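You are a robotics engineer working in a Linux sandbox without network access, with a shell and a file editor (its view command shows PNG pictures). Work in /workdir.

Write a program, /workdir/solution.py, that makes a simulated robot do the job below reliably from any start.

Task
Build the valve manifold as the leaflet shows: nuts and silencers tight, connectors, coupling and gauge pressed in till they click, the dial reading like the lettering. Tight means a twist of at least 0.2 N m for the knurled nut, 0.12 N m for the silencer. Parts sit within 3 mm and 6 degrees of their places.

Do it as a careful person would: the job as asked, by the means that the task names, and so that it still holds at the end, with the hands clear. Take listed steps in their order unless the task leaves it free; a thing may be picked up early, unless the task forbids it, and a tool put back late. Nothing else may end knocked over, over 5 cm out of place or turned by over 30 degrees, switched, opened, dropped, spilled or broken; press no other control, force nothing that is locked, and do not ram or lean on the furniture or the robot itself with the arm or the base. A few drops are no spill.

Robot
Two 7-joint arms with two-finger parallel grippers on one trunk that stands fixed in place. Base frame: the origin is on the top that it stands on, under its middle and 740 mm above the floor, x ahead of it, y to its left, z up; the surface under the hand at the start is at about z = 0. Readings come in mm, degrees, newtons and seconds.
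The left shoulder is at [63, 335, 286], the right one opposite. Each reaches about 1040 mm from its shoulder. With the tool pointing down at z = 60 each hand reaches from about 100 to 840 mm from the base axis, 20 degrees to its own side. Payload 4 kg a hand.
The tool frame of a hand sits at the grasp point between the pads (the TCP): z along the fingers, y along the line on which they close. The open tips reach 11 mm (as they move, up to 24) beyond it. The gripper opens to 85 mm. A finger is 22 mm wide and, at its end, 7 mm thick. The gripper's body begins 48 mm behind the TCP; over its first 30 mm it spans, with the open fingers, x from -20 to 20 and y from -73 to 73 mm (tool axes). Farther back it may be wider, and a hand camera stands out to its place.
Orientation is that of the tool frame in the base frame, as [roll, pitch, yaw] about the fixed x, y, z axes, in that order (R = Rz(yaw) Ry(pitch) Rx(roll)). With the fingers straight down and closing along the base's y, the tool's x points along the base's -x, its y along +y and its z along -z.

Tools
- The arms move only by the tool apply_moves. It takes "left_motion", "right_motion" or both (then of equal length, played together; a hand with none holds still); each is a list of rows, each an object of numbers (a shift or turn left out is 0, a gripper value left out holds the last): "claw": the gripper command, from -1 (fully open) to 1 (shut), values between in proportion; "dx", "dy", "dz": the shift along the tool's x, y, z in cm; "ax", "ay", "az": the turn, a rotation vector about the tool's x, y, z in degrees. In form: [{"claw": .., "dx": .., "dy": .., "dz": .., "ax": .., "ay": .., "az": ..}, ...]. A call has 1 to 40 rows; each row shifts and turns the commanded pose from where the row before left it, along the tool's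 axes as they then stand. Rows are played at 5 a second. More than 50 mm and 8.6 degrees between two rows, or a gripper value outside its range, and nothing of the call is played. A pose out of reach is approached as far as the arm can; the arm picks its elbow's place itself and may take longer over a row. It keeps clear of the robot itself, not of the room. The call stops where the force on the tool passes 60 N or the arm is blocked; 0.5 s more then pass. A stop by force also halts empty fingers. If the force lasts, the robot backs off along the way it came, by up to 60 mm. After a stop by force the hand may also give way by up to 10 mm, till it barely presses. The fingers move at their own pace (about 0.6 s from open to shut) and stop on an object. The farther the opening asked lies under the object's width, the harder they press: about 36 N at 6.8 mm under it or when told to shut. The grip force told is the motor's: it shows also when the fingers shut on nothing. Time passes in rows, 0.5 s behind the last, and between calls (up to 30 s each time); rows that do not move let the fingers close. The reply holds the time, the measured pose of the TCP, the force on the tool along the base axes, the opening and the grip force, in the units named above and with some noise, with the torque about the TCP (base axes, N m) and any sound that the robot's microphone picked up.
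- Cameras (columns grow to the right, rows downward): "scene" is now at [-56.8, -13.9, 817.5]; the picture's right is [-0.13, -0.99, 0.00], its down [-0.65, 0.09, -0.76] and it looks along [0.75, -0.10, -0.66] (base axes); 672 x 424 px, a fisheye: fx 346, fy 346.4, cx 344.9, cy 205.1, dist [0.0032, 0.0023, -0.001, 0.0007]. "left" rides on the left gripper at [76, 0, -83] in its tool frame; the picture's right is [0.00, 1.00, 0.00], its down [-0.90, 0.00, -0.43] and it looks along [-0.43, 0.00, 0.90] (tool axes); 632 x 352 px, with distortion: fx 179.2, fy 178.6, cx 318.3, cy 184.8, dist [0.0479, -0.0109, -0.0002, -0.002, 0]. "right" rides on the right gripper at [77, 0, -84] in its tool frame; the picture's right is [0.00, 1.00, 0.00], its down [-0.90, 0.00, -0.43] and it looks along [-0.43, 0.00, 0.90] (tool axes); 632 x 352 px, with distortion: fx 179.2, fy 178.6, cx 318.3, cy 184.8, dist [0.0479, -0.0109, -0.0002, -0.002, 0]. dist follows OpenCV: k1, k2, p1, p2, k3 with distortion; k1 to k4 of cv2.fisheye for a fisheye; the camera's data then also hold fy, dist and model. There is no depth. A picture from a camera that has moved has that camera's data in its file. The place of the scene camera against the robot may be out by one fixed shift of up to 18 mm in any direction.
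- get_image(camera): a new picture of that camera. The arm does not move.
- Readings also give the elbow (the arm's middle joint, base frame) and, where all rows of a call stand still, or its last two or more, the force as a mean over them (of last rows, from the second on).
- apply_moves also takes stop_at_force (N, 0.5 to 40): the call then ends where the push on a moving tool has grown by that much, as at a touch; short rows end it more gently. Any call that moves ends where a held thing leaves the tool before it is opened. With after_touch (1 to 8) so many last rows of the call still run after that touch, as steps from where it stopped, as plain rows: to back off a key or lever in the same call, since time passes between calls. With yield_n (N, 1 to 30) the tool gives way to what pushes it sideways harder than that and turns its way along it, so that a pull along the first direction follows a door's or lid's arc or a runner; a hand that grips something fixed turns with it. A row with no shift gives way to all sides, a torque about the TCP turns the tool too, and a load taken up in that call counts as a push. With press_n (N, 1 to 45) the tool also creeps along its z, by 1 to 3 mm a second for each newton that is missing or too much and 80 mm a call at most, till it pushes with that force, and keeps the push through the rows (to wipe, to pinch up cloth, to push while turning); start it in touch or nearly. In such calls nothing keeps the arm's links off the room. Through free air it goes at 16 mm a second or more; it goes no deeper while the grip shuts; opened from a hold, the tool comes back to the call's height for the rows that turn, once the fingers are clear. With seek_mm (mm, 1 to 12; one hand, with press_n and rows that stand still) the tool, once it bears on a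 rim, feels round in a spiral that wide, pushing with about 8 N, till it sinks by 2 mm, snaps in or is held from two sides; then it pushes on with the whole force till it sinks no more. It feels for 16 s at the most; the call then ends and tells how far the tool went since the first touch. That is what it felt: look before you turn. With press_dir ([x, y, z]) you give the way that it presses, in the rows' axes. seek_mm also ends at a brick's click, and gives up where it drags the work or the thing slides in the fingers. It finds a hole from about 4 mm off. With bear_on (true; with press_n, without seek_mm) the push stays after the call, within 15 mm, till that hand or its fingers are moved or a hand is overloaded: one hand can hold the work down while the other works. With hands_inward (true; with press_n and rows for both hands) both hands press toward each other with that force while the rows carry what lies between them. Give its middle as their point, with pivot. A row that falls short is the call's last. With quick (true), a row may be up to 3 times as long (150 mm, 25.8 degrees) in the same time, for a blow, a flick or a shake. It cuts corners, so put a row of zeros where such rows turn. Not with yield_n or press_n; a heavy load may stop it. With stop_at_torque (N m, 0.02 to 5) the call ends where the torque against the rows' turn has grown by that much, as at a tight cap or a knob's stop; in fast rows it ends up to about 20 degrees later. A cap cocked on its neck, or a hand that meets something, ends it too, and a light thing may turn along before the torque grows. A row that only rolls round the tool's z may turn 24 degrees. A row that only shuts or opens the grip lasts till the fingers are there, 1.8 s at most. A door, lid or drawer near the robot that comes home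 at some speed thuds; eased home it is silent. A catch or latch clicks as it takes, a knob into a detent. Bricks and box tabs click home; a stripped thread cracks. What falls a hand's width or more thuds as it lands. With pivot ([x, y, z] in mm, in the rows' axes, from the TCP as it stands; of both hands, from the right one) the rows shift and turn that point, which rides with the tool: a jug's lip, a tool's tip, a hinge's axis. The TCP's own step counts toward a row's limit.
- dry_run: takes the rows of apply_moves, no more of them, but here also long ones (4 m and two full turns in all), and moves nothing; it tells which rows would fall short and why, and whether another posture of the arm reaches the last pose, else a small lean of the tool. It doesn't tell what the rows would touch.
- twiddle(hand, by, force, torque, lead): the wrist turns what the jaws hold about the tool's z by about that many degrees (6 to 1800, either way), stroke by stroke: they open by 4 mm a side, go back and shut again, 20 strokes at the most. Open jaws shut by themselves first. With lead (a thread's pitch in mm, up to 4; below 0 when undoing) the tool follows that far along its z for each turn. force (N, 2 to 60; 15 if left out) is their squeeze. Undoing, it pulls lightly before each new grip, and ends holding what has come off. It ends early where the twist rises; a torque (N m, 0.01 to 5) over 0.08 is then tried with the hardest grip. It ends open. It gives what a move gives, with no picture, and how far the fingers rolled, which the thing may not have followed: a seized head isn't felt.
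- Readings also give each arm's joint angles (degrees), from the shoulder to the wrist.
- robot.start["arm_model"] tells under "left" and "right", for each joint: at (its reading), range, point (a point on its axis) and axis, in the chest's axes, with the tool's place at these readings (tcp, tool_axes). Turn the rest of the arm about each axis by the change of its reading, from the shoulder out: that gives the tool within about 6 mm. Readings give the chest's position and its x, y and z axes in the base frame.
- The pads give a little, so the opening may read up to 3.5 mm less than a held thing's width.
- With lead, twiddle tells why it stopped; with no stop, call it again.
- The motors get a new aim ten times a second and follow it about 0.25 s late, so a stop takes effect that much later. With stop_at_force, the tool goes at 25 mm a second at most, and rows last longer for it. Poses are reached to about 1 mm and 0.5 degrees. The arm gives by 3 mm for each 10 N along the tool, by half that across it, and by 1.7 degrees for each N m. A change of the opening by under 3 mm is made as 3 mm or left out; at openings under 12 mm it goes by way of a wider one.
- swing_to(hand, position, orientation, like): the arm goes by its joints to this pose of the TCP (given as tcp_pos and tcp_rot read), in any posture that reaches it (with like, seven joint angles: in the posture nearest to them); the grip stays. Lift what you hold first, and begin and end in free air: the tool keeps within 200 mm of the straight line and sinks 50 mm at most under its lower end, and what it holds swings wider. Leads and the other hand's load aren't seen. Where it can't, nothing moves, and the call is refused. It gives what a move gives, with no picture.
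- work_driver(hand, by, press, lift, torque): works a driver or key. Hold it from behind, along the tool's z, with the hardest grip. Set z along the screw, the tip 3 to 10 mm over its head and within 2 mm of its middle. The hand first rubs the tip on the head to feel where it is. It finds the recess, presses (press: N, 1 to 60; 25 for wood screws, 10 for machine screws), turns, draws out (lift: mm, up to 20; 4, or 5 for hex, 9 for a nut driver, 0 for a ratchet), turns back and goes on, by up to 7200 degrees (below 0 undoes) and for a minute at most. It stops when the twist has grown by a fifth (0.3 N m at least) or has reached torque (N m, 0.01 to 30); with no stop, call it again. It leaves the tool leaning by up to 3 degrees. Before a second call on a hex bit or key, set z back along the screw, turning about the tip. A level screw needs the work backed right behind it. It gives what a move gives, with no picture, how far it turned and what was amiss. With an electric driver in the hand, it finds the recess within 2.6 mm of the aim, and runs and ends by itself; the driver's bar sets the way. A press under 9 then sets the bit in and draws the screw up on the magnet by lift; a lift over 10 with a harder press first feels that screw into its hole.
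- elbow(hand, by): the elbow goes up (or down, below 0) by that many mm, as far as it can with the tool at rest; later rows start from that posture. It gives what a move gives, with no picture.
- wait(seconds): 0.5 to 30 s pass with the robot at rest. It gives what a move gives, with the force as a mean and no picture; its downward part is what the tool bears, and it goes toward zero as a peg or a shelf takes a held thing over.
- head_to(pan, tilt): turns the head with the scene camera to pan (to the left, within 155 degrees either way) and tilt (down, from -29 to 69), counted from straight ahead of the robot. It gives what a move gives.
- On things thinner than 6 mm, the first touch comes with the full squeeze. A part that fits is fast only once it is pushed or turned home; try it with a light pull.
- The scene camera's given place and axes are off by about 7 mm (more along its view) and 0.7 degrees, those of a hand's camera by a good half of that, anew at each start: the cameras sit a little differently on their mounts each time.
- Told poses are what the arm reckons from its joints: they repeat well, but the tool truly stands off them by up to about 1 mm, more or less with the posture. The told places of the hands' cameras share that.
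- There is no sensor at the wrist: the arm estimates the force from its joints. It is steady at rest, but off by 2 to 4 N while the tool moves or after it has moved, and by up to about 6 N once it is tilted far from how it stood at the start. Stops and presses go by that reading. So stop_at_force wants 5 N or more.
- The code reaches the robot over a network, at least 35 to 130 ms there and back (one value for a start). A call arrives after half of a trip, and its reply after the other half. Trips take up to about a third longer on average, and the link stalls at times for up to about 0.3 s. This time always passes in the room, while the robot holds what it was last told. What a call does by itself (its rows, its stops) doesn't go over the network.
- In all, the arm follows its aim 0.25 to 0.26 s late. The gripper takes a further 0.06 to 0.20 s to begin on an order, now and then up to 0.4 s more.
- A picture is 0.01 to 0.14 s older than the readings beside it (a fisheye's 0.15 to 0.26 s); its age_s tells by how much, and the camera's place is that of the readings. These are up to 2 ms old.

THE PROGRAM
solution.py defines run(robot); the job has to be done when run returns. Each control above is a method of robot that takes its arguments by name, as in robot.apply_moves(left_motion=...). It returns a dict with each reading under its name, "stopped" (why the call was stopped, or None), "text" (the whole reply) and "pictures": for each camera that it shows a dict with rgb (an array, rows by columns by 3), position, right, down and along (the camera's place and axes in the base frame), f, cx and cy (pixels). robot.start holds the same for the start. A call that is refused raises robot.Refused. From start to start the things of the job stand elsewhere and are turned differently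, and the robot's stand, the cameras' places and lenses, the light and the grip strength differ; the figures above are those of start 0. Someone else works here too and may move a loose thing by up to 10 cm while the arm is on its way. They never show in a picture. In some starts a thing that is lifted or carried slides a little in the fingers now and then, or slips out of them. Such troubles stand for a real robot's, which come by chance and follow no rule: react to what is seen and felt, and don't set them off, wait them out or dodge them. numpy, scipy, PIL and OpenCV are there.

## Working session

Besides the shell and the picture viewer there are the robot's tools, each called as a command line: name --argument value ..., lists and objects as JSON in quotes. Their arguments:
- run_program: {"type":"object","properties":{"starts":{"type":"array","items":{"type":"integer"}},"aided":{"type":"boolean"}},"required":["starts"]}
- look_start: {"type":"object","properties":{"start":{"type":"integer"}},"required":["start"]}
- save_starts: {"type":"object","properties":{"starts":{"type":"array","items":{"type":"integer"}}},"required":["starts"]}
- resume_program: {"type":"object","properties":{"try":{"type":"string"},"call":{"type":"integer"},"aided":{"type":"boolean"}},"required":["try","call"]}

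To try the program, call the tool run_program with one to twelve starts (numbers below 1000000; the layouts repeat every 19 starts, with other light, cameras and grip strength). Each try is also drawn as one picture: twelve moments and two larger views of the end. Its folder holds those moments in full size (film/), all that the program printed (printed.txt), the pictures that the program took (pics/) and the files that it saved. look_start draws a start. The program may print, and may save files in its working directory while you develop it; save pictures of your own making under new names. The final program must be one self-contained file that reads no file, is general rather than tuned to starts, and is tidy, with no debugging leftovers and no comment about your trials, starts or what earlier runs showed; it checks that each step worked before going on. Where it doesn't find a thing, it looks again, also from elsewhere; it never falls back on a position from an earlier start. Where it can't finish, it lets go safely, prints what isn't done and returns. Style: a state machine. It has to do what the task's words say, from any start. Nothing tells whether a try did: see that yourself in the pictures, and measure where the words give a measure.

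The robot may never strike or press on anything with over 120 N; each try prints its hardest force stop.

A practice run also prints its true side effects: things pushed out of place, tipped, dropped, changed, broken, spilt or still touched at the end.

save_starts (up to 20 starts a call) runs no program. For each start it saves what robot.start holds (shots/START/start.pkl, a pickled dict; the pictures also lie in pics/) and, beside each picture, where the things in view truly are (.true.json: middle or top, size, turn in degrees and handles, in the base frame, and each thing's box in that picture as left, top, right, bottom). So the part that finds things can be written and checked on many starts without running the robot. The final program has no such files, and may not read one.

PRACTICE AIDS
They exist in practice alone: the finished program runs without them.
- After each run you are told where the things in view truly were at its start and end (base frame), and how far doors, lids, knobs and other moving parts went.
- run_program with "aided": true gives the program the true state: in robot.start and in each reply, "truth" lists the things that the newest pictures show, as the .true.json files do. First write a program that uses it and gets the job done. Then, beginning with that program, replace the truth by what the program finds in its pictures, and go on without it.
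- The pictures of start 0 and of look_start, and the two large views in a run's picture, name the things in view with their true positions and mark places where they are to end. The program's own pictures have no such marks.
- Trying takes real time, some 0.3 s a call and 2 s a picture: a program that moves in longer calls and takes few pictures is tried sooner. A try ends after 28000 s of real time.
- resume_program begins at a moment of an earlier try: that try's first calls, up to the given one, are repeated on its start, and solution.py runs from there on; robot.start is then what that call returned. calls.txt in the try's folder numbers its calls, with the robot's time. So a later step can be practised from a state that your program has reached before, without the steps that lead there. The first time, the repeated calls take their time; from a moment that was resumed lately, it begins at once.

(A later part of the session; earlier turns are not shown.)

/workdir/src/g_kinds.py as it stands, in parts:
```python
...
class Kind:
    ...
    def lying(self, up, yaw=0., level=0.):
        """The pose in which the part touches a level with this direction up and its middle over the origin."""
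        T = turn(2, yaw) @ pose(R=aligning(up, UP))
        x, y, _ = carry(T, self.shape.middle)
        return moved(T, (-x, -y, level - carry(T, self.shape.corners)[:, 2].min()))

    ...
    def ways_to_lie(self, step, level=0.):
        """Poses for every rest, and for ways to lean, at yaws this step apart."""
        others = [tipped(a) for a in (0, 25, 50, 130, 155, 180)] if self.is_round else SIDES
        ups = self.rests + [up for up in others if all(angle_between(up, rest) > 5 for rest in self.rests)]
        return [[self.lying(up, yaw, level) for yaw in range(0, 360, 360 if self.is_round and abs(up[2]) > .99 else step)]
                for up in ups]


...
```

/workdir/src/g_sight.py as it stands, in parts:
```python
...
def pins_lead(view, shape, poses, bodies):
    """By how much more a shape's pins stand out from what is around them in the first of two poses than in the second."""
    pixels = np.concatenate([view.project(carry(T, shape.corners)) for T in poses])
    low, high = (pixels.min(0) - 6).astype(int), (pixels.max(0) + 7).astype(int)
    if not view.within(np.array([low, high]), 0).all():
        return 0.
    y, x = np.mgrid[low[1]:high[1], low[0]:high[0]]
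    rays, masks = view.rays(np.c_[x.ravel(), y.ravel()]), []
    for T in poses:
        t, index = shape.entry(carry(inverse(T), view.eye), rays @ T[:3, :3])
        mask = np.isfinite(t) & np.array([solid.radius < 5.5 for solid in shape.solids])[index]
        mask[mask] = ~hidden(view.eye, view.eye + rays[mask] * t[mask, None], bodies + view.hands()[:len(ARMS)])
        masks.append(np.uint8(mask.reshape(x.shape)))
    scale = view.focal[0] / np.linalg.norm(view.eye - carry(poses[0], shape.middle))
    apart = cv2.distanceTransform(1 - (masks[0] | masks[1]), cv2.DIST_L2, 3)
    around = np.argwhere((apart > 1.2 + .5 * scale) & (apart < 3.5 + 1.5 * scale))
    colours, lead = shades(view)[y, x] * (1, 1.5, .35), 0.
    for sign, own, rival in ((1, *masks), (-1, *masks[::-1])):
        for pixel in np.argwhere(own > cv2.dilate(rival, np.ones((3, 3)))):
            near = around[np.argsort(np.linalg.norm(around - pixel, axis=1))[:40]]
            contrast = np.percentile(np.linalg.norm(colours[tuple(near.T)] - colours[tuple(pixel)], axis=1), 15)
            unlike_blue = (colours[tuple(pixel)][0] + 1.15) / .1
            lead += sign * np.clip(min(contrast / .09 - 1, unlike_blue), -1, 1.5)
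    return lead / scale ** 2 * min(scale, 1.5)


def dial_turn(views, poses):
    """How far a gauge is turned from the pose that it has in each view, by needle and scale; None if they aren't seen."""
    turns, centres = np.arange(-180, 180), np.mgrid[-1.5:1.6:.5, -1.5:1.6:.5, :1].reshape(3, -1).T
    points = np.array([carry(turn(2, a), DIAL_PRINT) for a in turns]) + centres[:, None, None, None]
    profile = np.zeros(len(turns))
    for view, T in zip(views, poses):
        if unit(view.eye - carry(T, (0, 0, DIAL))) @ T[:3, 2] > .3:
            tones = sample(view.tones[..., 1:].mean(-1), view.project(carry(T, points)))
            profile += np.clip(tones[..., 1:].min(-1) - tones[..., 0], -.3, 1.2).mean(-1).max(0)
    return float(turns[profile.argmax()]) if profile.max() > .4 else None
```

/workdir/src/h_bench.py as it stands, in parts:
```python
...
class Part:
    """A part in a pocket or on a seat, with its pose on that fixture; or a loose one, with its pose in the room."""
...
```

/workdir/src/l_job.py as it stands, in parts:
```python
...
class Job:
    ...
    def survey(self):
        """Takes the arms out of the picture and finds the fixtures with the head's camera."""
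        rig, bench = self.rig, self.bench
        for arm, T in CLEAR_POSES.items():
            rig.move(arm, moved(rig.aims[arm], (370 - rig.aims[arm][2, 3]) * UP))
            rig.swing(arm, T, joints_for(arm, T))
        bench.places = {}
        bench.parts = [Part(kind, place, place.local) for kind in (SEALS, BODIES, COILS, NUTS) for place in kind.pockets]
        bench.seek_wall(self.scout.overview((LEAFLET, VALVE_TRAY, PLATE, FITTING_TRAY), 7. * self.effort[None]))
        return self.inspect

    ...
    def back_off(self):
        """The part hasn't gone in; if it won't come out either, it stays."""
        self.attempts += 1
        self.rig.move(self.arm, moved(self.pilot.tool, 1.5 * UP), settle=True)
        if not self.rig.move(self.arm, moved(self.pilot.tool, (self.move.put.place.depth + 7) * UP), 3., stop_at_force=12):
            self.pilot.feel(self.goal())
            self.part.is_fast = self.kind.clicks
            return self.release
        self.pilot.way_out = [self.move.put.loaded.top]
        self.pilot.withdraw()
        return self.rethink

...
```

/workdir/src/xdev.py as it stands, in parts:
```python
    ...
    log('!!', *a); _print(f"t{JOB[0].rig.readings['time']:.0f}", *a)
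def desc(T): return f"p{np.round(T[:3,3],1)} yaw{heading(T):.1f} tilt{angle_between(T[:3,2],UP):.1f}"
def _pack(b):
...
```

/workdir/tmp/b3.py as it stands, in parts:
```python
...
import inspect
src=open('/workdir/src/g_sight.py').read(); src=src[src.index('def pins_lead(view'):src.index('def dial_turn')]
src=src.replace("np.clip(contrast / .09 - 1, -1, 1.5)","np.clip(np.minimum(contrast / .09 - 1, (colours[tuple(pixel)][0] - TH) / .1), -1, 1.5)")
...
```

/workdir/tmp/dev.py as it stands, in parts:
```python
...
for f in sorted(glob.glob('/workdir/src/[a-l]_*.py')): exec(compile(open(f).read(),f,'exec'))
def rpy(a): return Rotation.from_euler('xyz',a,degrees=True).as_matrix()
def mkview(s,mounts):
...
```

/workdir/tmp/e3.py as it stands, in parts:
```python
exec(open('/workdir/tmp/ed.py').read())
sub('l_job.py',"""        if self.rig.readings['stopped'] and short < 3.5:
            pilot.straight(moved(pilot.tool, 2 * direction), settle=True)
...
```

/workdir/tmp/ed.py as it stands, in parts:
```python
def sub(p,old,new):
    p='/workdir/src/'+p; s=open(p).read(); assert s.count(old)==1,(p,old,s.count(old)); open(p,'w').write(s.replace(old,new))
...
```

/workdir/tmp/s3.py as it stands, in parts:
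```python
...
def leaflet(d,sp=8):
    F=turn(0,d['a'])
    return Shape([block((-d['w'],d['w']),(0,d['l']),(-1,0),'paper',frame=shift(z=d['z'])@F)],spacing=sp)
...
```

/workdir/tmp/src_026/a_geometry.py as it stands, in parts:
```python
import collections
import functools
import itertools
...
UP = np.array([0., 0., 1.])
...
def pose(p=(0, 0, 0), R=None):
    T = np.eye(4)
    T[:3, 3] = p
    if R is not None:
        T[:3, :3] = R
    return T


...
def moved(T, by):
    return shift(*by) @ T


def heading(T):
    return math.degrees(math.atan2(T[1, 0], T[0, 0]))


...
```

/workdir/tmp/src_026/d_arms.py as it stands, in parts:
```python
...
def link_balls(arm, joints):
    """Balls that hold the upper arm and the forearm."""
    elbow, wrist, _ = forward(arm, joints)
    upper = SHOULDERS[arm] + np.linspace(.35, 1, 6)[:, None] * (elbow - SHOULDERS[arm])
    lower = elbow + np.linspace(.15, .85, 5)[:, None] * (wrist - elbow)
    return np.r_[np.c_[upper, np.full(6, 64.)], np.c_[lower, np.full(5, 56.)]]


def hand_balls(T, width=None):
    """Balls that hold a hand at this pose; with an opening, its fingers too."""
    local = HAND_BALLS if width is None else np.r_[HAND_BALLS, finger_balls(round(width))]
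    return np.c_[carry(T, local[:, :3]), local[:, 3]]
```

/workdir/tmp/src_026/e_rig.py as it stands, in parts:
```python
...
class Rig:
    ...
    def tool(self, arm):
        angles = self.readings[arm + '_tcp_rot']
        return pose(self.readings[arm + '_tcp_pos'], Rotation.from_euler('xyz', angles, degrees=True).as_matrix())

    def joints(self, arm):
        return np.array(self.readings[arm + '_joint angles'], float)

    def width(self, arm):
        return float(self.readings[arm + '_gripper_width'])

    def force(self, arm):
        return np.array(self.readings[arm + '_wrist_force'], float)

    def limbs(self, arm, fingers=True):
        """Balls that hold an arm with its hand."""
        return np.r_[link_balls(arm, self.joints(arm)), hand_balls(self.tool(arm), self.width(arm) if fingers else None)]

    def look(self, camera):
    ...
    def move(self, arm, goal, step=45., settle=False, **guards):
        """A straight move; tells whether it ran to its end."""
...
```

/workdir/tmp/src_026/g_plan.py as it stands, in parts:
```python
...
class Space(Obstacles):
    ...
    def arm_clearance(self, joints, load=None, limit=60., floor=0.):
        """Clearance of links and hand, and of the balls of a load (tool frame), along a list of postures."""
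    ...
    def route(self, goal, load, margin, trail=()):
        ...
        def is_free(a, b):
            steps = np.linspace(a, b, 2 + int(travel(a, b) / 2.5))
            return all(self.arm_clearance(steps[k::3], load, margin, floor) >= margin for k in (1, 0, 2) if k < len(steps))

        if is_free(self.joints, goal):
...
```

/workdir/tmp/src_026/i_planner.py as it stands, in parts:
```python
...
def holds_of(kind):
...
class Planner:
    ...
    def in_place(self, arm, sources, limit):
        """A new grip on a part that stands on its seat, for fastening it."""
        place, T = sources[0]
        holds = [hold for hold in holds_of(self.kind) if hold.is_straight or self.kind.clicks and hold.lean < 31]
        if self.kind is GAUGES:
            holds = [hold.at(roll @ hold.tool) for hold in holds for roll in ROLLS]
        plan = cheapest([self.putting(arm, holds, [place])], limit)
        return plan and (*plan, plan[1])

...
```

```bash
cd /workdir; grep -n -A4 "^def heading" src/a_geometry.py; sed -n 30,305p src/a_geometry.py
```

```text
85:def heading(T):
86-    return math.degrees(math.atan2(T[1, 0], T[0, 0]))
87-
88-
89-def angle_between(a, b):
    T = np.eye(4)
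    T[:3, 3] = p
    if R is not None:
        T[:3, :3] = R
    return T


def shift(x=0., y=0., z=0.):
    return pose((x, y, z))


def turn(axis, degrees):
    """Rotation about the axis 0, 1 or 2."""
    c, s = math.cos(math.radians(degrees)), math.sin(math.radians(degrees))
    i, j = (axis + 1) % 3, (axis + 2) % 3
    T = np.eye(4)
    T[i, i], T[i, j], T[j, i], T[j, j] = c, -s, s, c
    return T


def flat_pose(x, y, yaw, z=0.):
    return shift(x, y, z) @ turn(2, yaw)


def inverse(T):
    return pose(-T[:3, :3].T @ T[:3, 3], T[:3, :3].T)


def carry(T, points):
    return np.asarray(points, float) @ T[:3, :3].T + T[:3, 3]


def rotation(rotvec):
    return cv2.Rodrigues(np.radians(np.asarray(rotvec, float)))[0]


def rotvec(R):
    return Rotation.from_matrix(R).as_rotvec(degrees=True)


def nudged(T, delta):
    """T shifted and turned in its own axes by the six numbers of delta."""
    return T @ pose(delta[:3], rotation(delta[3:]))


def offset(A, B):
    """The six numbers that nudge A into B."""
    D = inverse(A) @ B
    return np.r_[D[:3, 3], rotvec(D[:3, :3])]


def moved(T, by):
    return shift(*by) @ T


def heading(T):
    return math.degrees(math.atan2(T[1, 0], T[0, 0]))


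def angle_between(a, b):
    return math.degrees(math.acos(float(np.clip(unit(a) @ unit(b), -1, 1))))


def tilt(T):
    return angle_between(T[:3, 2], UP)


def wrap(degrees):
    return (degrees + 180.) % 360. - 180.


def gap(A, B):
    """Distance and angle between two poses."""
    d = offset(A, B)
    return float(np.linalg.norm(d[:3])), float(np.linalg.norm(d[3:]))


def blend(A, B, t):
    R = A[:3, :3] @ rotation(t * rotvec(A[:3, :3].T @ B[:3, :3]))
    return pose(A[:3, 3] + t * (B[:3, 3] - A[:3, 3]), R)


def aligning(a, b):
    """The shortest rotation that takes direction a to direction b."""
    axis = np.cross(a, b)
    if np.linalg.norm(axis) < 1e-9:
        axis = np.cross(a, vec(1, 0, 0) if abs(a[0]) < .9 else vec(0, 1, 0))
    return rotation(unit(axis) * angle_between(a, b))


# ---------------------------------------------------------------------------
# Shapes: unions of convex solids, with marks on their faces
# ---------------------------------------------------------------------------

class Solid:
    """A convex solid lofted through rings of equally many points."""

    def __init__(self, rings, colour, frame=None):
        rings = np.array(rings, float)
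        if frame is not None:
            rings = carry(frame, rings)
        self.colour, self.rings = colour, rings
        self.corners = rings.reshape(-1, 3)
        self.middle = self.corners.mean(0)
        self.radius = np.linalg.norm(self.corners - self.middle, axis=1).max()
        after = np.roll(rings, -1, 1)
        sides = unit(np.cross(after[:-1] - rings[:-1] + after[1:] - rings[1:], rings[1:] - rings[:-1]))
        top = unit(np.cross(rings[-1] - rings[-1].mean(0), after[-1] - rings[-1].mean(0)).sum(0))
        n = rings.shape[1]
        self.bands = np.concatenate([np.tile(-top, (1, n, 1)), sides, np.tile(top, (1, n, 1))])
        self.normals = np.concatenate([sides.reshape(-1, 3), [-top, top]])
        self.levels = (self.corners @ self.normals.T).max(0)

    def edges(self):
        """Both ends of every edge and the normals of the two faces that meet in it."""
        rings, bands = self.rings, self.bands
        round_edges = rings, np.roll(rings, -1, 1), bands[:-1], bands[1:]
        long_edges = rings[:-1], rings[1:], np.roll(bands[1:-1], 1, 1), bands[1:-1]
        return [np.concatenate([a.reshape(-1, 3), b.reshape(-1, 3)]) for a, b in zip(round_edges, long_edges)]

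    def surface(self, spacing):
        """Points spread over the faces, with their normals and areas."""
        rings = np.concatenate([self.rings[:1] * 0 + self.rings[0].mean(0), self.rings,
                                self.rings[:1] * 0 + self.rings[-1].mean(0)])
        after = np.roll(rings, -1, 1)
        samples = []
        for a, b, c, d, normal in zip(*(v.reshape(-1, 3) for v in (rings[:-1], after[:-1], rings[1:], after[1:],
                                                                   self.bands))):
            wide, long = np.linalg.norm([b - a, d - c], axis=1), np.linalg.norm(c + d - a - b) / 2
            rows = max(round(long / spacing), 1)
            for v in (np.arange(rows) + .5) / rows:
                width = wide[0] + v * (wide[1] - wide[0])
                count = max(round(width / spacing), 1)
                u = (np.arange(count)[:, None] + .5) / count
                points = (1 - v) * (a + u * (b - a)) + v * (c + u * (d - c))
                samples.append(np.c_[points, np.tile(np.r_[normal, width * long / rows / count], (count, 1))])
        return thinned(np.concatenate(samples), spacing)

    def distance(self, points):
        """Signed distance; somewhat too small off the edges."""
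        return (points @ self.normals.T - self.levels).max(-1)

    def entry(self, origin, rays):
        """Multiples of the rays at which they enter the solid (inf for a miss)."""
        slope = rays @ self.normals.T
        slope[np.abs(slope) < 1e-9] = 1e-9
        t = (self.levels - self.normals @ origin) / slope
        near = np.where(slope < 0, t, -np.inf).max(1)
        far = np.where(slope > 0, t, np.inf).min(1)
        return np.where((near < far) & (far > 0), near, np.inf)


def thinned(samples, spacing):
    """Merges surface samples that lie close together and face the same way."""
    cells = np.c_[np.floor(samples[:, :3] / spacing + .37), np.round(samples[:, 3:6] * 1.4)]
    _, group = np.unique(cells, axis=0, return_inverse=True)
    area = samples[:, 6] + 1e-6
    sums = np.stack([np.bincount(group.ravel(), samples[:, k] * area) for k in range(6)], 1)
    total = np.bincount(group.ravel(), area)
    return np.c_[sums[:, :3] / total[:, None], unit(sums[:, 3:]), total]


def block(x, y, z, colour, corner=0., bevel=0., frame=None):
    """A box over the ranges x, y and z, with rounded upright edges and bevelled ends."""
    def ring(height, inset):
        r = max(corner - inset, .05) if corner else 0.
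        points = []
        for k, (sx, sy) in enumerate(((1, 1), (-1, 1), (-1, -1), (1, -1))):
            cx, cy = x[sx > 0] - sx * (r + inset), y[sy > 0] - sy * (r + inset)
            for a in np.radians(90 * k + (np.linspace(0, 90, 4) if corner else vec(45))):
                points.append((cx + r * math.cos(a), cy + r * math.sin(a), height))
        return points
    steps = [(z[0], 0.), (z[1], 0.)]
    if bevel:
        steps = [(z[0], bevel), (z[0] + bevel, 0.), (z[1] - bevel, 0.), (z[1], bevel)]
    return Solid([ring(*step) for step in steps], colour, frame)


def turned(profile, colour, frame=None, sides=20):
    """A solid of revolution about z through (height, radius) pairs."""
    a = np.arange(sides) * 2 * np.pi / sides
    grow = 2 / (1 + math.cos(math.pi / sides))
    return Solid([np.c_[grow * r * np.cos(a), grow * r * np.sin(a), np.full(sides, z)] for z, r in profile],
                 colour, frame)


def prism(outline, x, colour, frame=None):
    """The convex hull of points in the y-z plane, drawn out over the range x."""
    hull = cv2.convexHull(np.array(outline, np.float32))[:, 0]
    return Solid([np.c_[np.full(len(hull), end), hull] for end in x], colour, frame)


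class Mark:
    """A hole or a spot: a disc or a rectangle in the x-y plane of a frame."""

    def __init__(self, frame, outline, colour):
        self.frame, self.outline, self.colour = frame, np.array(outline, float), colour

    def edges(self):
        ring = carry(self.frame, np.c_[self.outline, np.zeros(len(self.outline))])
        normal = np.tile(self.frame[:3, 2], (len(ring), 1))
        return [ring, np.roll(ring, -1, 0), normal, normal]

    def covers(self, points):
        local = np.abs(carry(inverse(self.frame), points))
        return ((local < np.r_[self.outline.max(0), .5]).all(1)
                & (np.hypot(*local[:, :2].T) < np.hypot(*self.outline[0])))


def disc(frame, diameter, colour='black'):
    a = np.arange(16) * np.pi / 8
    return Mark(frame, .51 * diameter * np.c_[np.cos(a), np.sin(a)], colour)


def slot(frame, length, width):
    return Mark(frame, vec((1, 1), (-1, 1), (-1, -1), (1, -1)) * (length / 2, width / 2), 'black')


class Shape:
    """Solids and marks, with samples of their edges and surfaces."""

    def __init__(self, solids, marks=(), spacing=2.5):
        self.solids, self.marks = list(solids), list(marks)
        self.corners = np.concatenate([s.corners for s in self.solids])
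        self.low, self.high = self.corners.min(0), self.corners.max(0)
        self.middle = (self.low + self.high) / 2
        self.radius = np.linalg.norm(self.corners - self.middle, axis=1).max()
        samples = []
        for index, piece in enumerate(self.solids + self.marks):
            a, b, first, second = piece.edges()
            length = np.linalg.norm(b - a, axis=1)
            count = np.maximum(np.round(length / spacing), 1).astype(int)
            k = np.repeat(np.arange(len(a)), count)
            t = np.concatenate([(np.arange(c) + .5) / c for c in count])[:, None]
            weight = np.minimum(length / count / spacing, 1.)[k]
            samples.append(np.c_[a[k] + t * (b - a)[k], unit(b - a)[k], first[k], second[k], weight,
                                 np.full(len(k), index)])
        samples = np.concatenate(samples)
        samples = samples[samples[:, 12] > .2]
        self.points, self.tangents, self.first, self.second = np.split(samples[:, :12], 4, axis=1)
        self.weights, self.piece = samples[:, 12], samples[:, 13].astype(int)
        self.is_mark = self.piece >= len(self.solids)
        self.is_crease = (self.first * self.second).sum(1) < .5
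        self.spacing = spacing

    def skin(self):
        """Points of the outer surface with their normals, areas and colours."""
        samples = [solid.surface(1.4 * self.spacing) for solid in self.solids]
        colours = np.concatenate([[s.colour] * len(points) for s, points in zip(self.solids, samples)]).astype('U8')
        samples = np.concatenate(samples)
        outside = self.distance(samples[:, :3] + .6 * samples[:, 3:6]) > 0
        samples, colours = samples[outside], colours[outside]
        for mark in self.marks:
            colours[mark.covers(samples[:, :3])] = mark.colour
        return samples[:, :3], samples[:, 3:6], samples[:, 6], colours

    def distance(self, points):
        return np.min([s.distance(points) for s in self.solids], axis=0)

    def entry(self, origin, rays):
        """Nearest entry of each ray and the index of the solid that it meets."""
        t = np.full((len(self.solids), len(rays)), np.inf)
        directions = unit(rays)
        for i, solid in enumerate(self.solids):
            to_middle = solid.middle - origin
            near = np.flatnonzero(to_middle @ to_middle - (directions @ to_middle) ** 2 < solid.radius ** 2)
            if len(near):
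                t[i, near] = solid.entry(origin, rays[near])
        return t.min(0), t.argmin(0)


def joined(bodies, spacing):
    """One shape made of several (shape, pose) bodies."""
    return Shape([Solid(s.rings, s.colour, T) for shape, T in bodies for s in shape.solids],
                 [Mark(T @ m.frame, m.outline, m.colour) for shape, T in bodies for m in shape.marks], spacing)
```

```bash
cd /workdir; cat src/c_vision.py src/d_arms.py
```

```text
# ---------------------------------------------------------------------------
# Pictures and the fitting of shapes to their edges
# ---------------------------------------------------------------------------

MOUNT_ERROR = vec(5, 5, 9, .6, .6, .6)


class View:
    """One picture with its camera; mount holds the corrections of the cameras' told poses."""

    def __init__(self, camera, picture, mounts, tools, widths, limbs):
        self.camera, self.mounts, self.tools, self.widths, self.limbs = camera, mounts, tools, widths, limbs
        self.rgb = np.asarray(picture['rgb'])
        self.rows, self.columns = self.rgb.shape[:2]
        u, _, v = np.linalg.svd(np.c_[picture['right'], picture['down'], picture['along']])
        self.told = pose(picture['position'], u @ v)
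        self.focal = vec(picture['f'], picture.get('fy', picture['f']))
        self.centre = vec(picture['cx'], picture['cy'])
        self.dist = np.zeros(5)
        self.dist[:len(picture.get('dist', []))] = picture.get('dist', [])
        self.fisheye = picture.get('model') == 'fisheye'
        self.cache, self.load = {}, []

    @property
    def pose(self):
        return self.told @ self.mounts[self.camera]

    @property
    def eye(self):
        return self.pose[:3, 3]

    @property
    def tones(self):
        """The picture on a scale that keeps edges between dark faces."""
        if 'tones' not in self.cache:
            self.cache['tones'] = cv2.GaussianBlur(np.sqrt(self.rgb.astype(np.float32) + 8), (0, 0), .6)
        return self.cache['tones']

    def lens(self, Q):
        """Pixels of points given in the camera's own axes."""
        depth = np.maximum(Q[..., 2], 1e-3)
        x, y = Q[..., 0] / depth, Q[..., 1] / depth
        r2 = x * x + y * y
        if self.fisheye:
            r = np.sqrt(r2) + 1e-9
            a = np.arctan(r)
            s = a * np.polyval(np.r_[self.dist[3::-1], 1.], a * a) / r
            return np.stack([x * s, y * s], -1) * self.focal + self.centre
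        k1, k2, p1, p2, k3 = self.dist
        r2 = np.minimum(r2, 4.5)
        s = 1 + r2 * (k1 + r2 * (k2 + r2 * k3))
        xy = [x * s + 2 * p1 * x * y + p2 * (r2 + 2 * x * x), y * s + p1 * (r2 + 2 * y * y) + 2 * p2 * x * y]
        return np.stack(xy, -1) * self.focal + self.centre

    def project(self, points):
        return self.lens(carry(inverse(self.pose), points))

    def rays(self, pixels):
        K = np.array([[self.focal[0], 0, self.centre[0]], [0, self.focal[1], self.centre[1]], [0, 0, 1]])
        pixels = np.asarray(pixels, float).reshape(-1, 1, 2)
        if self.fisheye:
            xy = cv2.fisheye.undistortPoints(pixels, K, self.dist[:4])
        else:
            xy = cv2.undistortPoints(pixels, K, self.dist)
        return unit(np.c_[xy.reshape(-1, 2), np.ones(len(pixels))]) @ self.pose[:3, :3].T

    def on_level(self, pixels, z):
        rays = self.rays(pixels)
        return self.eye + rays * ((z - self.eye[2]) / np.minimum(rays[:, 2:], -1e-3))

    def within(self, pixels, margin=3):
        return ((pixels > margin) & (pixels < vec(self.columns, self.rows) - 1 - margin)).all(-1)

    def hands(self):
        """The two grippers as they stood for this picture, and what they held."""
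        return [(hand_shape(round(self.widths[arm])), self.tools[arm]) for arm in ARMS] + self.load


def sample(image, pixels):
    """Bilinear samples of an image at an array of pixels."""
    flat = np.asarray(pixels, np.float32).reshape(-1, 2)
    padded = np.resize(flat, ((len(flat) // 512 + 1) * 512, 2)) if len(flat) else np.zeros((512, 2), np.float32)
    values = cv2.remap(image, padded.reshape(-1, 512, 2), None, cv2.INTER_LINEAR, borderMode=cv2.BORDER_REPLICATE)
    return values.reshape(len(padded), -1)[:len(flat)].reshape(np.shape(pixels)[:-1] + image.shape[2:])


def hidden(eye, points, bodies, slack=1.):
    """Which of the points lie behind one of the (shape, pose) bodies."""
    result = np.zeros(len(points), bool)
    if not len(points):
        return result
    reach = np.linalg.norm(points - eye, axis=1)
    directions = (points - eye) / reach[:, None]
    for shape, T in bodies:
        to_middle = carry(T, shape.middle) - eye
        along = np.clip(directions @ to_middle, 0, reach)
        near = np.linalg.norm(directions * along[:, None] - to_middle, axis=1) < shape.radius
        near = np.flatnonzero(near & ~result)
        if len(near):
            t, _ = shape.entry(carry(inverse(T), eye), directions[near] @ T[:3, :3])
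            result[near] = (t > 0) & (t < reach[near] - slack)
    return result


def visible_edges(view, shape, T, others):
    """Indices of the shape's edge samples that the view shows, and which of them are outlines."""
    eye = carry(inverse(T), view.eye)
    to_eye = unit(eye - shape.points)
    first, second = (shape.first * to_eye).sum(1), (shape.second * to_eye).sum(1)
    outline = (first > 0) != (second > 0)
    crease = shape.is_crease & (first > 0) & (second > 0)
    keep = np.where(shape.is_mark, first > .25, outline | crease)
    keep &= np.abs((shape.tangents * to_eye).sum(1)) < .95
    index = np.flatnonzero(keep)
    points = carry(T, shape.points[index])
    inside = view.within(view.project(points)) & (points[:, 2] > -1.5)
    index, points = index[inside], points[inside]
    lifted = points + (.25 * (shape.first + shape.second)[index]) @ T[:3, :3].T
    shown = ~hidden(view.eye, lifted, [(shape, T)] + list(others), .5)
    return index[shown], outline[index[shown]]


def find_edges(view, pixels, normals, reach):
    """Offsets along the normals to the likeliest edges of the picture, with their strengths."""
    steps = np.arange(-reach - 1.5, reach + 1.6, .5)
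    along = normals[:, ::-1] * vec(1, -1)
    line = pixels[:, None] + steps[None, :, None] * normals[:, None]
    profile = sum(sample(view.tones, line + k * along[:, None]) for k in (-1, 0, 1)) / 3
    slope = np.linalg.norm(profile[:, 2:] - profile[:, :-2], axis=2)
    left, middle, right = slope[:, :-2], slope[:, 1:-1], slope[:, 2:]
    places = steps[2:-2]
    peak = (middle >= left) & (middle > right) & (middle > .22)
    merit = np.where(peak, np.sqrt(middle) * np.exp(-.5 * (places / (.8 * reach)) ** 2), 0)
    rows, best = np.arange(len(pixels)), merit.argmax(1)
    a, b, c = left[rows, best], middle[rows, best], right[rows, best]
    fine = np.clip(.25 * (a - c) / np.minimum(a - 2 * b + c, -1e-6), -.3, .3)
    return places[best] + fine, np.where(merit[rows, best] > 0, b, 0.)


class Fit:
    """A shape whose pose is sought, in the room or (with a holder) in that hand's tool frame.

    sigma is the expected error of T: shifts along and turns about the axes of that frame.
    """

    def __init__(self, shape, T, sigma, holder=None):
        self.shape, self.pose, self.prior, self.holder = shape, T, T, holder
        self.sigma = np.asarray(sigma, float)
        self.match = self.seen = 0.

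    def stiffness(self):
        axes = np.kron(np.eye(2), self.pose[:3, :3])
        return axes.T @ np.diag(self.sigma ** -2) @ axes

    def in_room(self, view):
        return view.tools[self.holder] @ self.pose if self.holder else self.pose


def edge_equations(view, fit, index, reach):
    """Residuals in pixels, weights, and derivatives by the shape's pose and by the camera's."""
    shape = fit.shape
    M = inverse(view.pose) @ fit.in_room(view)
    P = shape.points[index]
    Q = carry(M, P)
    pixels = view.lens(Q)
    J = np.stack([(view.lens(Q + .01 * e) - pixels) / .01 for e in np.eye(3)], -1)
    tangents = np.einsum('nij,nj->ni', J, shape.tangents[index] @ M[:3, :3].T)
    normals = unit(tangents[:, ::-1] * vec(1, -1))
    residual, strength = find_edges(view, pixels, normals, reach)
    by_q = np.einsum('ni,nij->nj', normals, J)
    by_p = by_q @ M[:3, :3]
    by_shape = np.c_[by_p, np.radians(np.cross(P, by_p))]
    by_camera = -np.c_[by_q, np.radians(np.cross(Q, by_q))]
    length = shape.weights[index] * np.minimum(np.linalg.norm(tangents, axis=1), 1.5)
    return residual, length, np.minimum(strength, 1.), by_shape, by_camera


def refine(fits, views, others=(), reaches=(5, 3, 2, 1.5, 1.5), cameras=()):
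    """Draws the shapes' edges onto those of the pictures; the mounts of the named cameras are corrected along."""
    size = 6 * (len(fits) + len(cameras))
    shown = {}
    for step, reach in enumerate(reaches):
        H, g = np.zeros((size, size)), np.zeros(size)
        for i, fit in enumerate(fits):
            matched = total = 0.
            for k, view in enumerate(views):
                if step % 2 == 0:
                    rest = [(f.shape, f.in_room(view)) for f in fits if f is not fit]
                    rest += list(others) + view.hands()
                    shown[i, k] = visible_edges(view, fit.shape, fit.in_room(view), rest)
                index, outline = shown[i, k]
                if len(index) < 4:
                    continue
                r, length, strength, by_shape, by_camera = edge_equations(view, fit, index, reach)
                length = length * np.where(outline | fit.shape.is_mark[index], 1., .4)
                w = length * strength / (1 + (r / (.35 * reach)) ** 2) ** 2
                matched += (length * (strength > 0) * (np.abs(r) < 1.)).sum()
                total += length.sum()
                slots, J = np.arange(6 * i, 6 * i + 6), by_shape
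                if view.camera in cameras:
                    first = 6 * (len(fits) + cameras.index(view.camera))
                    slots, J = np.r_[slots, first:first + 6], np.c_[by_shape, by_camera]
                H[np.ix_(slots, slots)] += J.T @ (J * w[:, None])
                g[slots] += J.T @ (w * r)
            fit.seen, fit.match = total, matched / max(total, 1e-6)
        pulls = [(offset(f.pose, f.prior), f.stiffness()) for f in fits]
        pulls += [(offset(views[0].mounts[n], HERE), np.diag(MOUNT_ERROR ** -2)) for n in cameras]
        for i, (pull, stiffness) in enumerate(pulls):
            H[6 * i:6 * i + 6, 6 * i:6 * i + 6] += stiffness
            g[6 * i:6 * i + 6] += stiffness @ pull
        delta = np.linalg.solve(H, g)
        for i, fit in enumerate(fits):
            fit.pose = nudged(fit.pose, delta[6 * i:6 * i + 6])
        for i, name in enumerate(cameras, len(fits)):
            views[0].mounts[name] = nudged(views[0].mounts[name], delta[6 * i:6 * i + 6])
    return fits


def fit_mount(views, fit, sightings, others):
    """Corrects a hand camera's mount from pictures of one shape; sightings are its poses as each alone shows it."""
    camera, mounts, corners = views[0].camera, views[0].mounts, fit.shape.solids[0].corners
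    pixels = [view.project(carry(T, corners)) for view, T in zip(views, sightings)]

    def errors(x):
        mounts[camera], fit.pose = nudged(HERE, x[:6] * MOUNT_ERROR), fit.prior @ flat_pose(*x[6:])
        misses = [view.project(carry(fit.pose, corners)) - seen for view, seen in zip(views, pixels)]
        return np.r_[np.ravel(misses) / 3, x[:6]]
    errors(least_squares(errors, np.zeros(9), loss='soft_l1').x)
    refine([fit], views, others, (5, 4, 3, 3, 2, 2, 1.5, 1.5, 1.5), [camera])


# ---------------------------------------------------------------------------
# The robot's own build: gripper, joints, and the parts that stand still
# ---------------------------------------------------------------------------

UPPER_ARM, FOREARM, WRIST = 420.8, 314.4, 309.5
SHOULDERS = {'left': vec(60, 330, 286), 'right': vec(60, -330, 286)}
SENSES = {'left': vec(-1, 1, 1, 1, 1, 1, 1), 'right': vec(1, 1, -1, 1, -1, 1, -1)}
JOINT_LOW, JOINT_HIGH = vec(-171, -123, -171, 5, -171, -114, -167), vec(171, 123, 171, 143.5, 171, 114, 167)
CAMERA = vec(76, 0, -83)
PAD_HALF, PAD_LENGTH, FULL_OPENING = 11., 38., 85.
HALF_TURN = np.diag([-1., -1., 1.])


def tip_reach(width):
    """How far the fingertips stand beyond the TCP at this opening."""
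    return 11 + .94 * (math.sqrt(57.15 ** 2 - (min(width, FULL_OPENING) / 2 - 4.9) ** 2) - 43.04)


def finger_solids(width):
    tip, y = tip_reach(width), width / 2
    solids = []
    for side in (np.eye(4), turn(2, 180)):
        knuckle = [(y, tip - 38), (y + 14, tip - 37), (y + 31, tip - 44), (y + 32, tip - 52),
                   (62 + y / 7, -64 - y / 2.3), (56 + y / 7, -72 - y / 2.3), (8, -86), (8, -72)]
        solids += [block((-PAD_HALF, PAD_HALF), (y, y + 7), (tip - PAD_LENGTH, tip), 'hand', frame=side),
                   prism([(y + 7, tip - 5), (y + 13.5, tip - 9), (y + 13.5, tip - 40), (y + 7, tip - 40)],
                         (-10, 10), 'hand', side),
                   prism(knuckle, (-15, 15), 'hand', side)]
    return solids + [prism([(-20, -48), (20, -48), (40, -80), (-40, -80)], (-20, 20), 'hand')]


@functools.lru_cache(maxsize=None)
def hand_shape(width):
    return Shape(finger_solids(width), spacing=4)


@functools.lru_cache(maxsize=None)
def finger_points(width):
    """Points over the fingers, their links and the palm."""
    shape = hand_shape(width)
    return np.concatenate([shape.corners, shape.points, shape.skin[0]])


def balls(radius, *centres):
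    return [(*centre, radius) for centre in centres]


HAND_BALLS = np.array(
    balls(22, *[(0, y, -82) for y in (-22, 0, 22)])
    + balls(41, *[(0, 0, z) for z in range(-118, -260, -22)])
    + balls(13, *[(-45, y, z) for y in (-8, 8) for z in (-91, -109)])
    + balls(13, *[(x, y, z) for x, z in ((72, -91), (88, -98), (80, -106), (64, -102)) for y in (-6, 6)])
    + balls(10, (52, 0, -110), (42, 0, -116))
    + balls(21, *[(x, y, -151) for x in (46, 68) for y in (-25, 0, 25)])
    + balls(50, (0, 0, -280)) + balls(66, (0, 0, -WRIST)), float)


@functools.lru_cache(maxsize=None)
def finger_balls(width):
    """A few balls that hold the fingers, for paths through free air."""
    tip, y = tip_reach(width), width / 2
    return np.array([ball for s in (-1, 1) for ball in
                     balls(14, (0, s * (y + 6), tip - 9), (0, s * (y + 6), tip - 27))
                     + balls(21, (0, s * (y + 16), tip - 49), (0, s * 50, -76))] + balls(26, (0, 0, -68)), float)


TRUNK = Shape([rod(0, 25, 52, 'robot'), block((-40, 76), (-27, 27), (60, 108), 'robot'), rod(0, 100, 36, 'robot'),
               Solid([[(x + dx, y, z) for x, y in ((25, 25), (-25, 25), (-25, -25), (25, -25))]
                      for dx, z in ((-15, 100), (-85, 850))], 'robot')]
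              + [rod(0, 340, 52, 'robot', shift(*SHOULDERS[arm][:2]), 12) for arm in ARMS], spacing=20)


def joint_turn(axis, degrees):
    return turn(axis, degrees)[:3, :3]


def forward(arm, joints):
    """Elbow, wrist and tool pose at these joint angles."""
    a = SENSES[arm] * joints
    R = joint_turn(2, a[0]) @ joint_turn(1, a[1])
    elbow = SHOULDERS[arm] + UPPER_ARM * R[:, 2]
    R = R @ joint_turn(2, a[2]) @ joint_turn(1, a[3])
    wrist = elbow + FOREARM * R[:, 2]
    R = R @ joint_turn(2, a[4]) @ joint_turn(1, a[5]) @ joint_turn(2, a[6]) @ HALF_TURN
    return elbow, wrist, pose(wrist + WRIST * R[:, 2], R)


def joints_for(arm, T, swivel=0.):
    """Joint angles for a tool pose with the elbow up and swivelled sideways, or None."""
    reach = T[:3, 3] - WRIST * T[:3, 2] - SHOULDERS[arm]
    length = math.sqrt(reach @ reach)
    if not 200 < length < UPPER_ARM + FOREARM - 8 or math.hypot(*reach[:2]) < 80:
        return None
    line = reach / length
    along = (UPPER_ARM ** 2 - FOREARM ** 2 + length ** 2) / (2 * length)
    upward = unit(UP - line[2] * line)
    sideways = unit(vec(-line[1], line[0], 0))
    elbow = along * line + math.sqrt(UPPER_ARM ** 2 - along ** 2) * (
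        math.cos(math.radians(swivel)) * upward + math.sin(math.radians(swivel)) * sideways)
    sign = 1. if elbow[:2] @ line[:2] >= 0 else -1.
    a = np.zeros(7)
    a[0] = math.degrees(math.atan2(sign * elbow[1], sign * elbow[0]))
    a[1] = sign * math.degrees(math.acos(min(elbow[2] / UPPER_ARM, 1.)))
    R = joint_turn(2, a[0]) @ joint_turn(1, a[1])
    x, y, z = (reach - elbow) @ R / FOREARM
    a[2], a[3] = math.degrees(math.atan2(y, x)), math.degrees(math.acos(min(z, 1.)))
    M = (R @ joint_turn(2, a[2]) @ joint_turn(1, a[3])).T @ T[:3, :3] @ HALF_TURN
    a[4:] = np.degrees([math.atan2(M[1, 2], M[0, 2]), math.acos(min(M[2, 2], 1.)), math.atan2(M[2, 1], -M[2, 0])])
    if abs(a[4]) > 110:
        a[4:] = wrap(a[4] + 180), -a[5], wrap(a[6] + 180)
    joints = SENSES[arm] * a
    return joints if (joints > JOINT_LOW).all() and (joints < JOINT_HIGH).all() else None


def link_balls(arm, joints):
    """Balls that hold the upper arm and the forearm."""
    elbow, wrist, _ = forward(arm, joints)
    upper = SHOULDERS[arm] + np.linspace(.35, 1, 6)[:, None] * (elbow - SHOULDERS[arm])
    lower = elbow + np.linspace(.15, .85, 5)[:, None] * (wrist - elbow)
    return np.r_[np.c_[upper, np.full(6, 64.)], np.c_[lower, np.full(5, 56.)]]


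def hand_balls(T, width=None):
    """Balls that hold a hand at this pose; with an opening, its fingers too."""
    local = HAND_BALLS if width is None else np.r_[HAND_BALLS, finger_balls(round(width))]
    return np.c_[carry(T, local[:, :3]), local[:, 3]]
```

```bash
cd /workdir; python - <<'E'
exec(open('tmp/ed.py').read())
sub('a_geometry.py','''def heading(T):
    return math.degrees(math.atan2(T[1, 0], T[0, 0]))


''','')
sub('a_geometry.py','import collections\n','''"""Builds the valve manifold of the leaflet.

Every thing of the job has a model, which is fitted to the cameras' pictures; that gives its pose. A planner picks, for
the next part, an arm and a hold that serve both to take it up and to put it on its seat, by way of a pocket or the
table if no single hold will do. The state machine at the end of the file (Job) carries the moves out, fastens the
parts, checks each of them by feel, sound and sight, and looks for those that have moved or slipped away.
"""
import collections
''')
sub('xdev.py','def desc(T):','def heading(T): return math.degrees(math.atan2(T[1, 0], T[0, 0]))\ndef desc(T):')
sub('e_rig.py','''    def force(self, arm):
        return np.array(self.readings[arm + '_wrist_force'], float)

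''','')
sub('e_rig.py','''        return np.r_[link_balls(arm, self.joints(arm)), hand_balls(self.tool(arm), self.width(arm) if fingers else None)]
''','''        hand = hand_balls(self.tool(arm), self.width(arm) if fingers else None)
        return np.r_[link_balls(arm, self.joints(arm)), hand]
''')
sub('g_kinds.py','''        return [[self.lying(up, yaw, level) for yaw in range(0, 360, 360 if self.is_round and abs(up[2]) > .99 else step)]
                for up in ups]
''','''        steps = [360 if self.is_round and abs(up[2]) > .99 else step for up in ups]
        return [[self.lying(up, yaw, level) for yaw in range(0, 360, step)] for up, step in zip(ups, steps)]
''')
sub('g_plan.py','''            return all(self.arm_clearance(steps[k::3], load, margin, floor) >= margin for k in (1, 0, 2) if k < len(steps))
''','''            thirds = [steps[k::3] for k in (1, 0, 2) if k < len(steps)]
            return all(self.arm_clearance(third, load, margin, floor) >= margin for third in thirds)
''')
sub('g_sight.py','''    """By how much more a shape's pins stand out from what is around them in the first of two poses than in the second."""
''','''    """By how much more a shape's pins stand out from their surroundings in the first of two poses than in the second.

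    A spot of deep blue is a hole in a valve body, not a pin.
    """
''')
sub('g_sight.py','''    """How far a gauge is turned from the pose that it has in each view, by needle and scale; None if they aren't seen."""
''','''    """How far a gauge is turned from its pose in each view, by needle and scale; None if they aren't seen."""
''')
sub('l_job.py','''        bench.parts = [Part(kind, place, place.local) for kind in (SEALS, BODIES, COILS, NUTS) for place in kind.pockets]
''','''        bench.parts = [Part(kind, pocket, pocket.local)
                       for kind in (SEALS, BODIES, COILS, NUTS) for pocket in kind.pockets]
''')
sub('l_job.py','''        if not self.rig.move(self.arm, moved(self.pilot.tool, (self.move.put.place.depth + 7) * UP), 3., stop_at_force=12):
''','''        clear = moved(self.pilot.tool, (self.move.put.place.depth + 7) * UP)
        if not self.rig.move(self.arm, clear, 3., stop_at_force=12):
''')
sub('i_planner.py','''        place, T = sources[0]
        holds = [hold for hold in holds_of(self.kind) if hold.is_straight or''','''        place, _ = sources[0]
        holds = [hold for hold in holds_of(self.kind) if hold.is_straight or''')
E
sed -i 's/^def rpy(a)/def heading(T): return math.degrees(math.atan2(T[1, 0], T[0, 0]))\ndef rpy(a)/' tmp/dev.py; ./build.sh; awk 'length>120{print FILENAME":"FNR": "$0}' src/[a-l]_*.py; cat tmp/p4.py | head -30; time python tmp/p4.py q 3 2>&1 | tail -5
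```

```text
2806 solution.py
exec(open('/workdir/tmp/s.py').read())
KEEP={**pickle.load(open('/workdir/tmp/partsa.pkl','rb')),**pickle.load(open('/workdir/tmp/partsb.pkl','rb'))}
CL=pickle.load(open('/workdir/tmp/close.pkl','rb'))
def world(n):
    b=Bench(); b.places={INV[k]:T for k,T in CL[n]['places'].items()}
    for k,base,T in KEEP[n]:
        kind=KINDS[k]; pl=[p for p in kind.pockets if base and np.allclose(p.local,T)]
        q=Part(kind,pl[0] if pl else None,T if pl or not base else b.places[INV[base]]@T); q.is_examined=True; b.parts.append(q)
    return b
class Dry:
    class robot:
        class Refused(Exception): pass
    def __init__(s):
        s.q={a:joints_for(a,T) for a,T in CLEAR_POSES.items()}; s.w={a:85. for a in ARMS}; s.way=0
    def joints(s,a): return s.q[a]
    def tool(s,a): return forward(a,s.q[a])[2]
    def width(s,a): return s.w[a]
    def swing(s,a,T,q): s.way+=travel(s.q[a],q); s.q[a]=q; return True
    def grip(s,a,w): s.w[a]=w
    limbs=Rig.limbs
def job(b):
    j=Job.__new__(Job); j.rig,j.bench=Dry(),b; j.pilot=Pilot(j.rig,b); j.scout=Scout(j.pilot); j.effort=collections.Counter(); j.is_checked=True; j.pilot.margin=18.
    j.scout.calibrated=set(ARMS); j.pilot.park('right'); j.pilot.park('left'); return j
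def play(n,b,verbose=False):
    j=job(b); t00=time.time(); moves=0
    while True:
        t=time.time(); r=j.choose(); t=time.time()-t
        if r!=j.approach:
            if r==j.finish and j.excess()<=0: break
            print(n,j.kind.name,r.__name__,f'{t:.0f}s',[(b.pose(p)[:3,3].round(),b.pose(p)[2,:3].round(2)) for p in b.parts if p.kind is j.kind and not p.is_home],flush=True)
3 silen table r c107 w23 lean6^ sl3 op14 arc(0, 168) at[ 418. -405.   25.] | lean18v sl0 op14 arc(0, 168) at[373. -68.  13.] 15s
3 gauge table r c34 w40 lean0^ sl0 op14 arc(0, 168) at[ 480. -569.   20.] | lean0^ sl0 op14 arc(0, 168) at[ 423. -185.   20.] 5s
3 total 76 moves 25 way 3921
real	1m16.673s
user	1m16.074s
sys	0m0.744s
```

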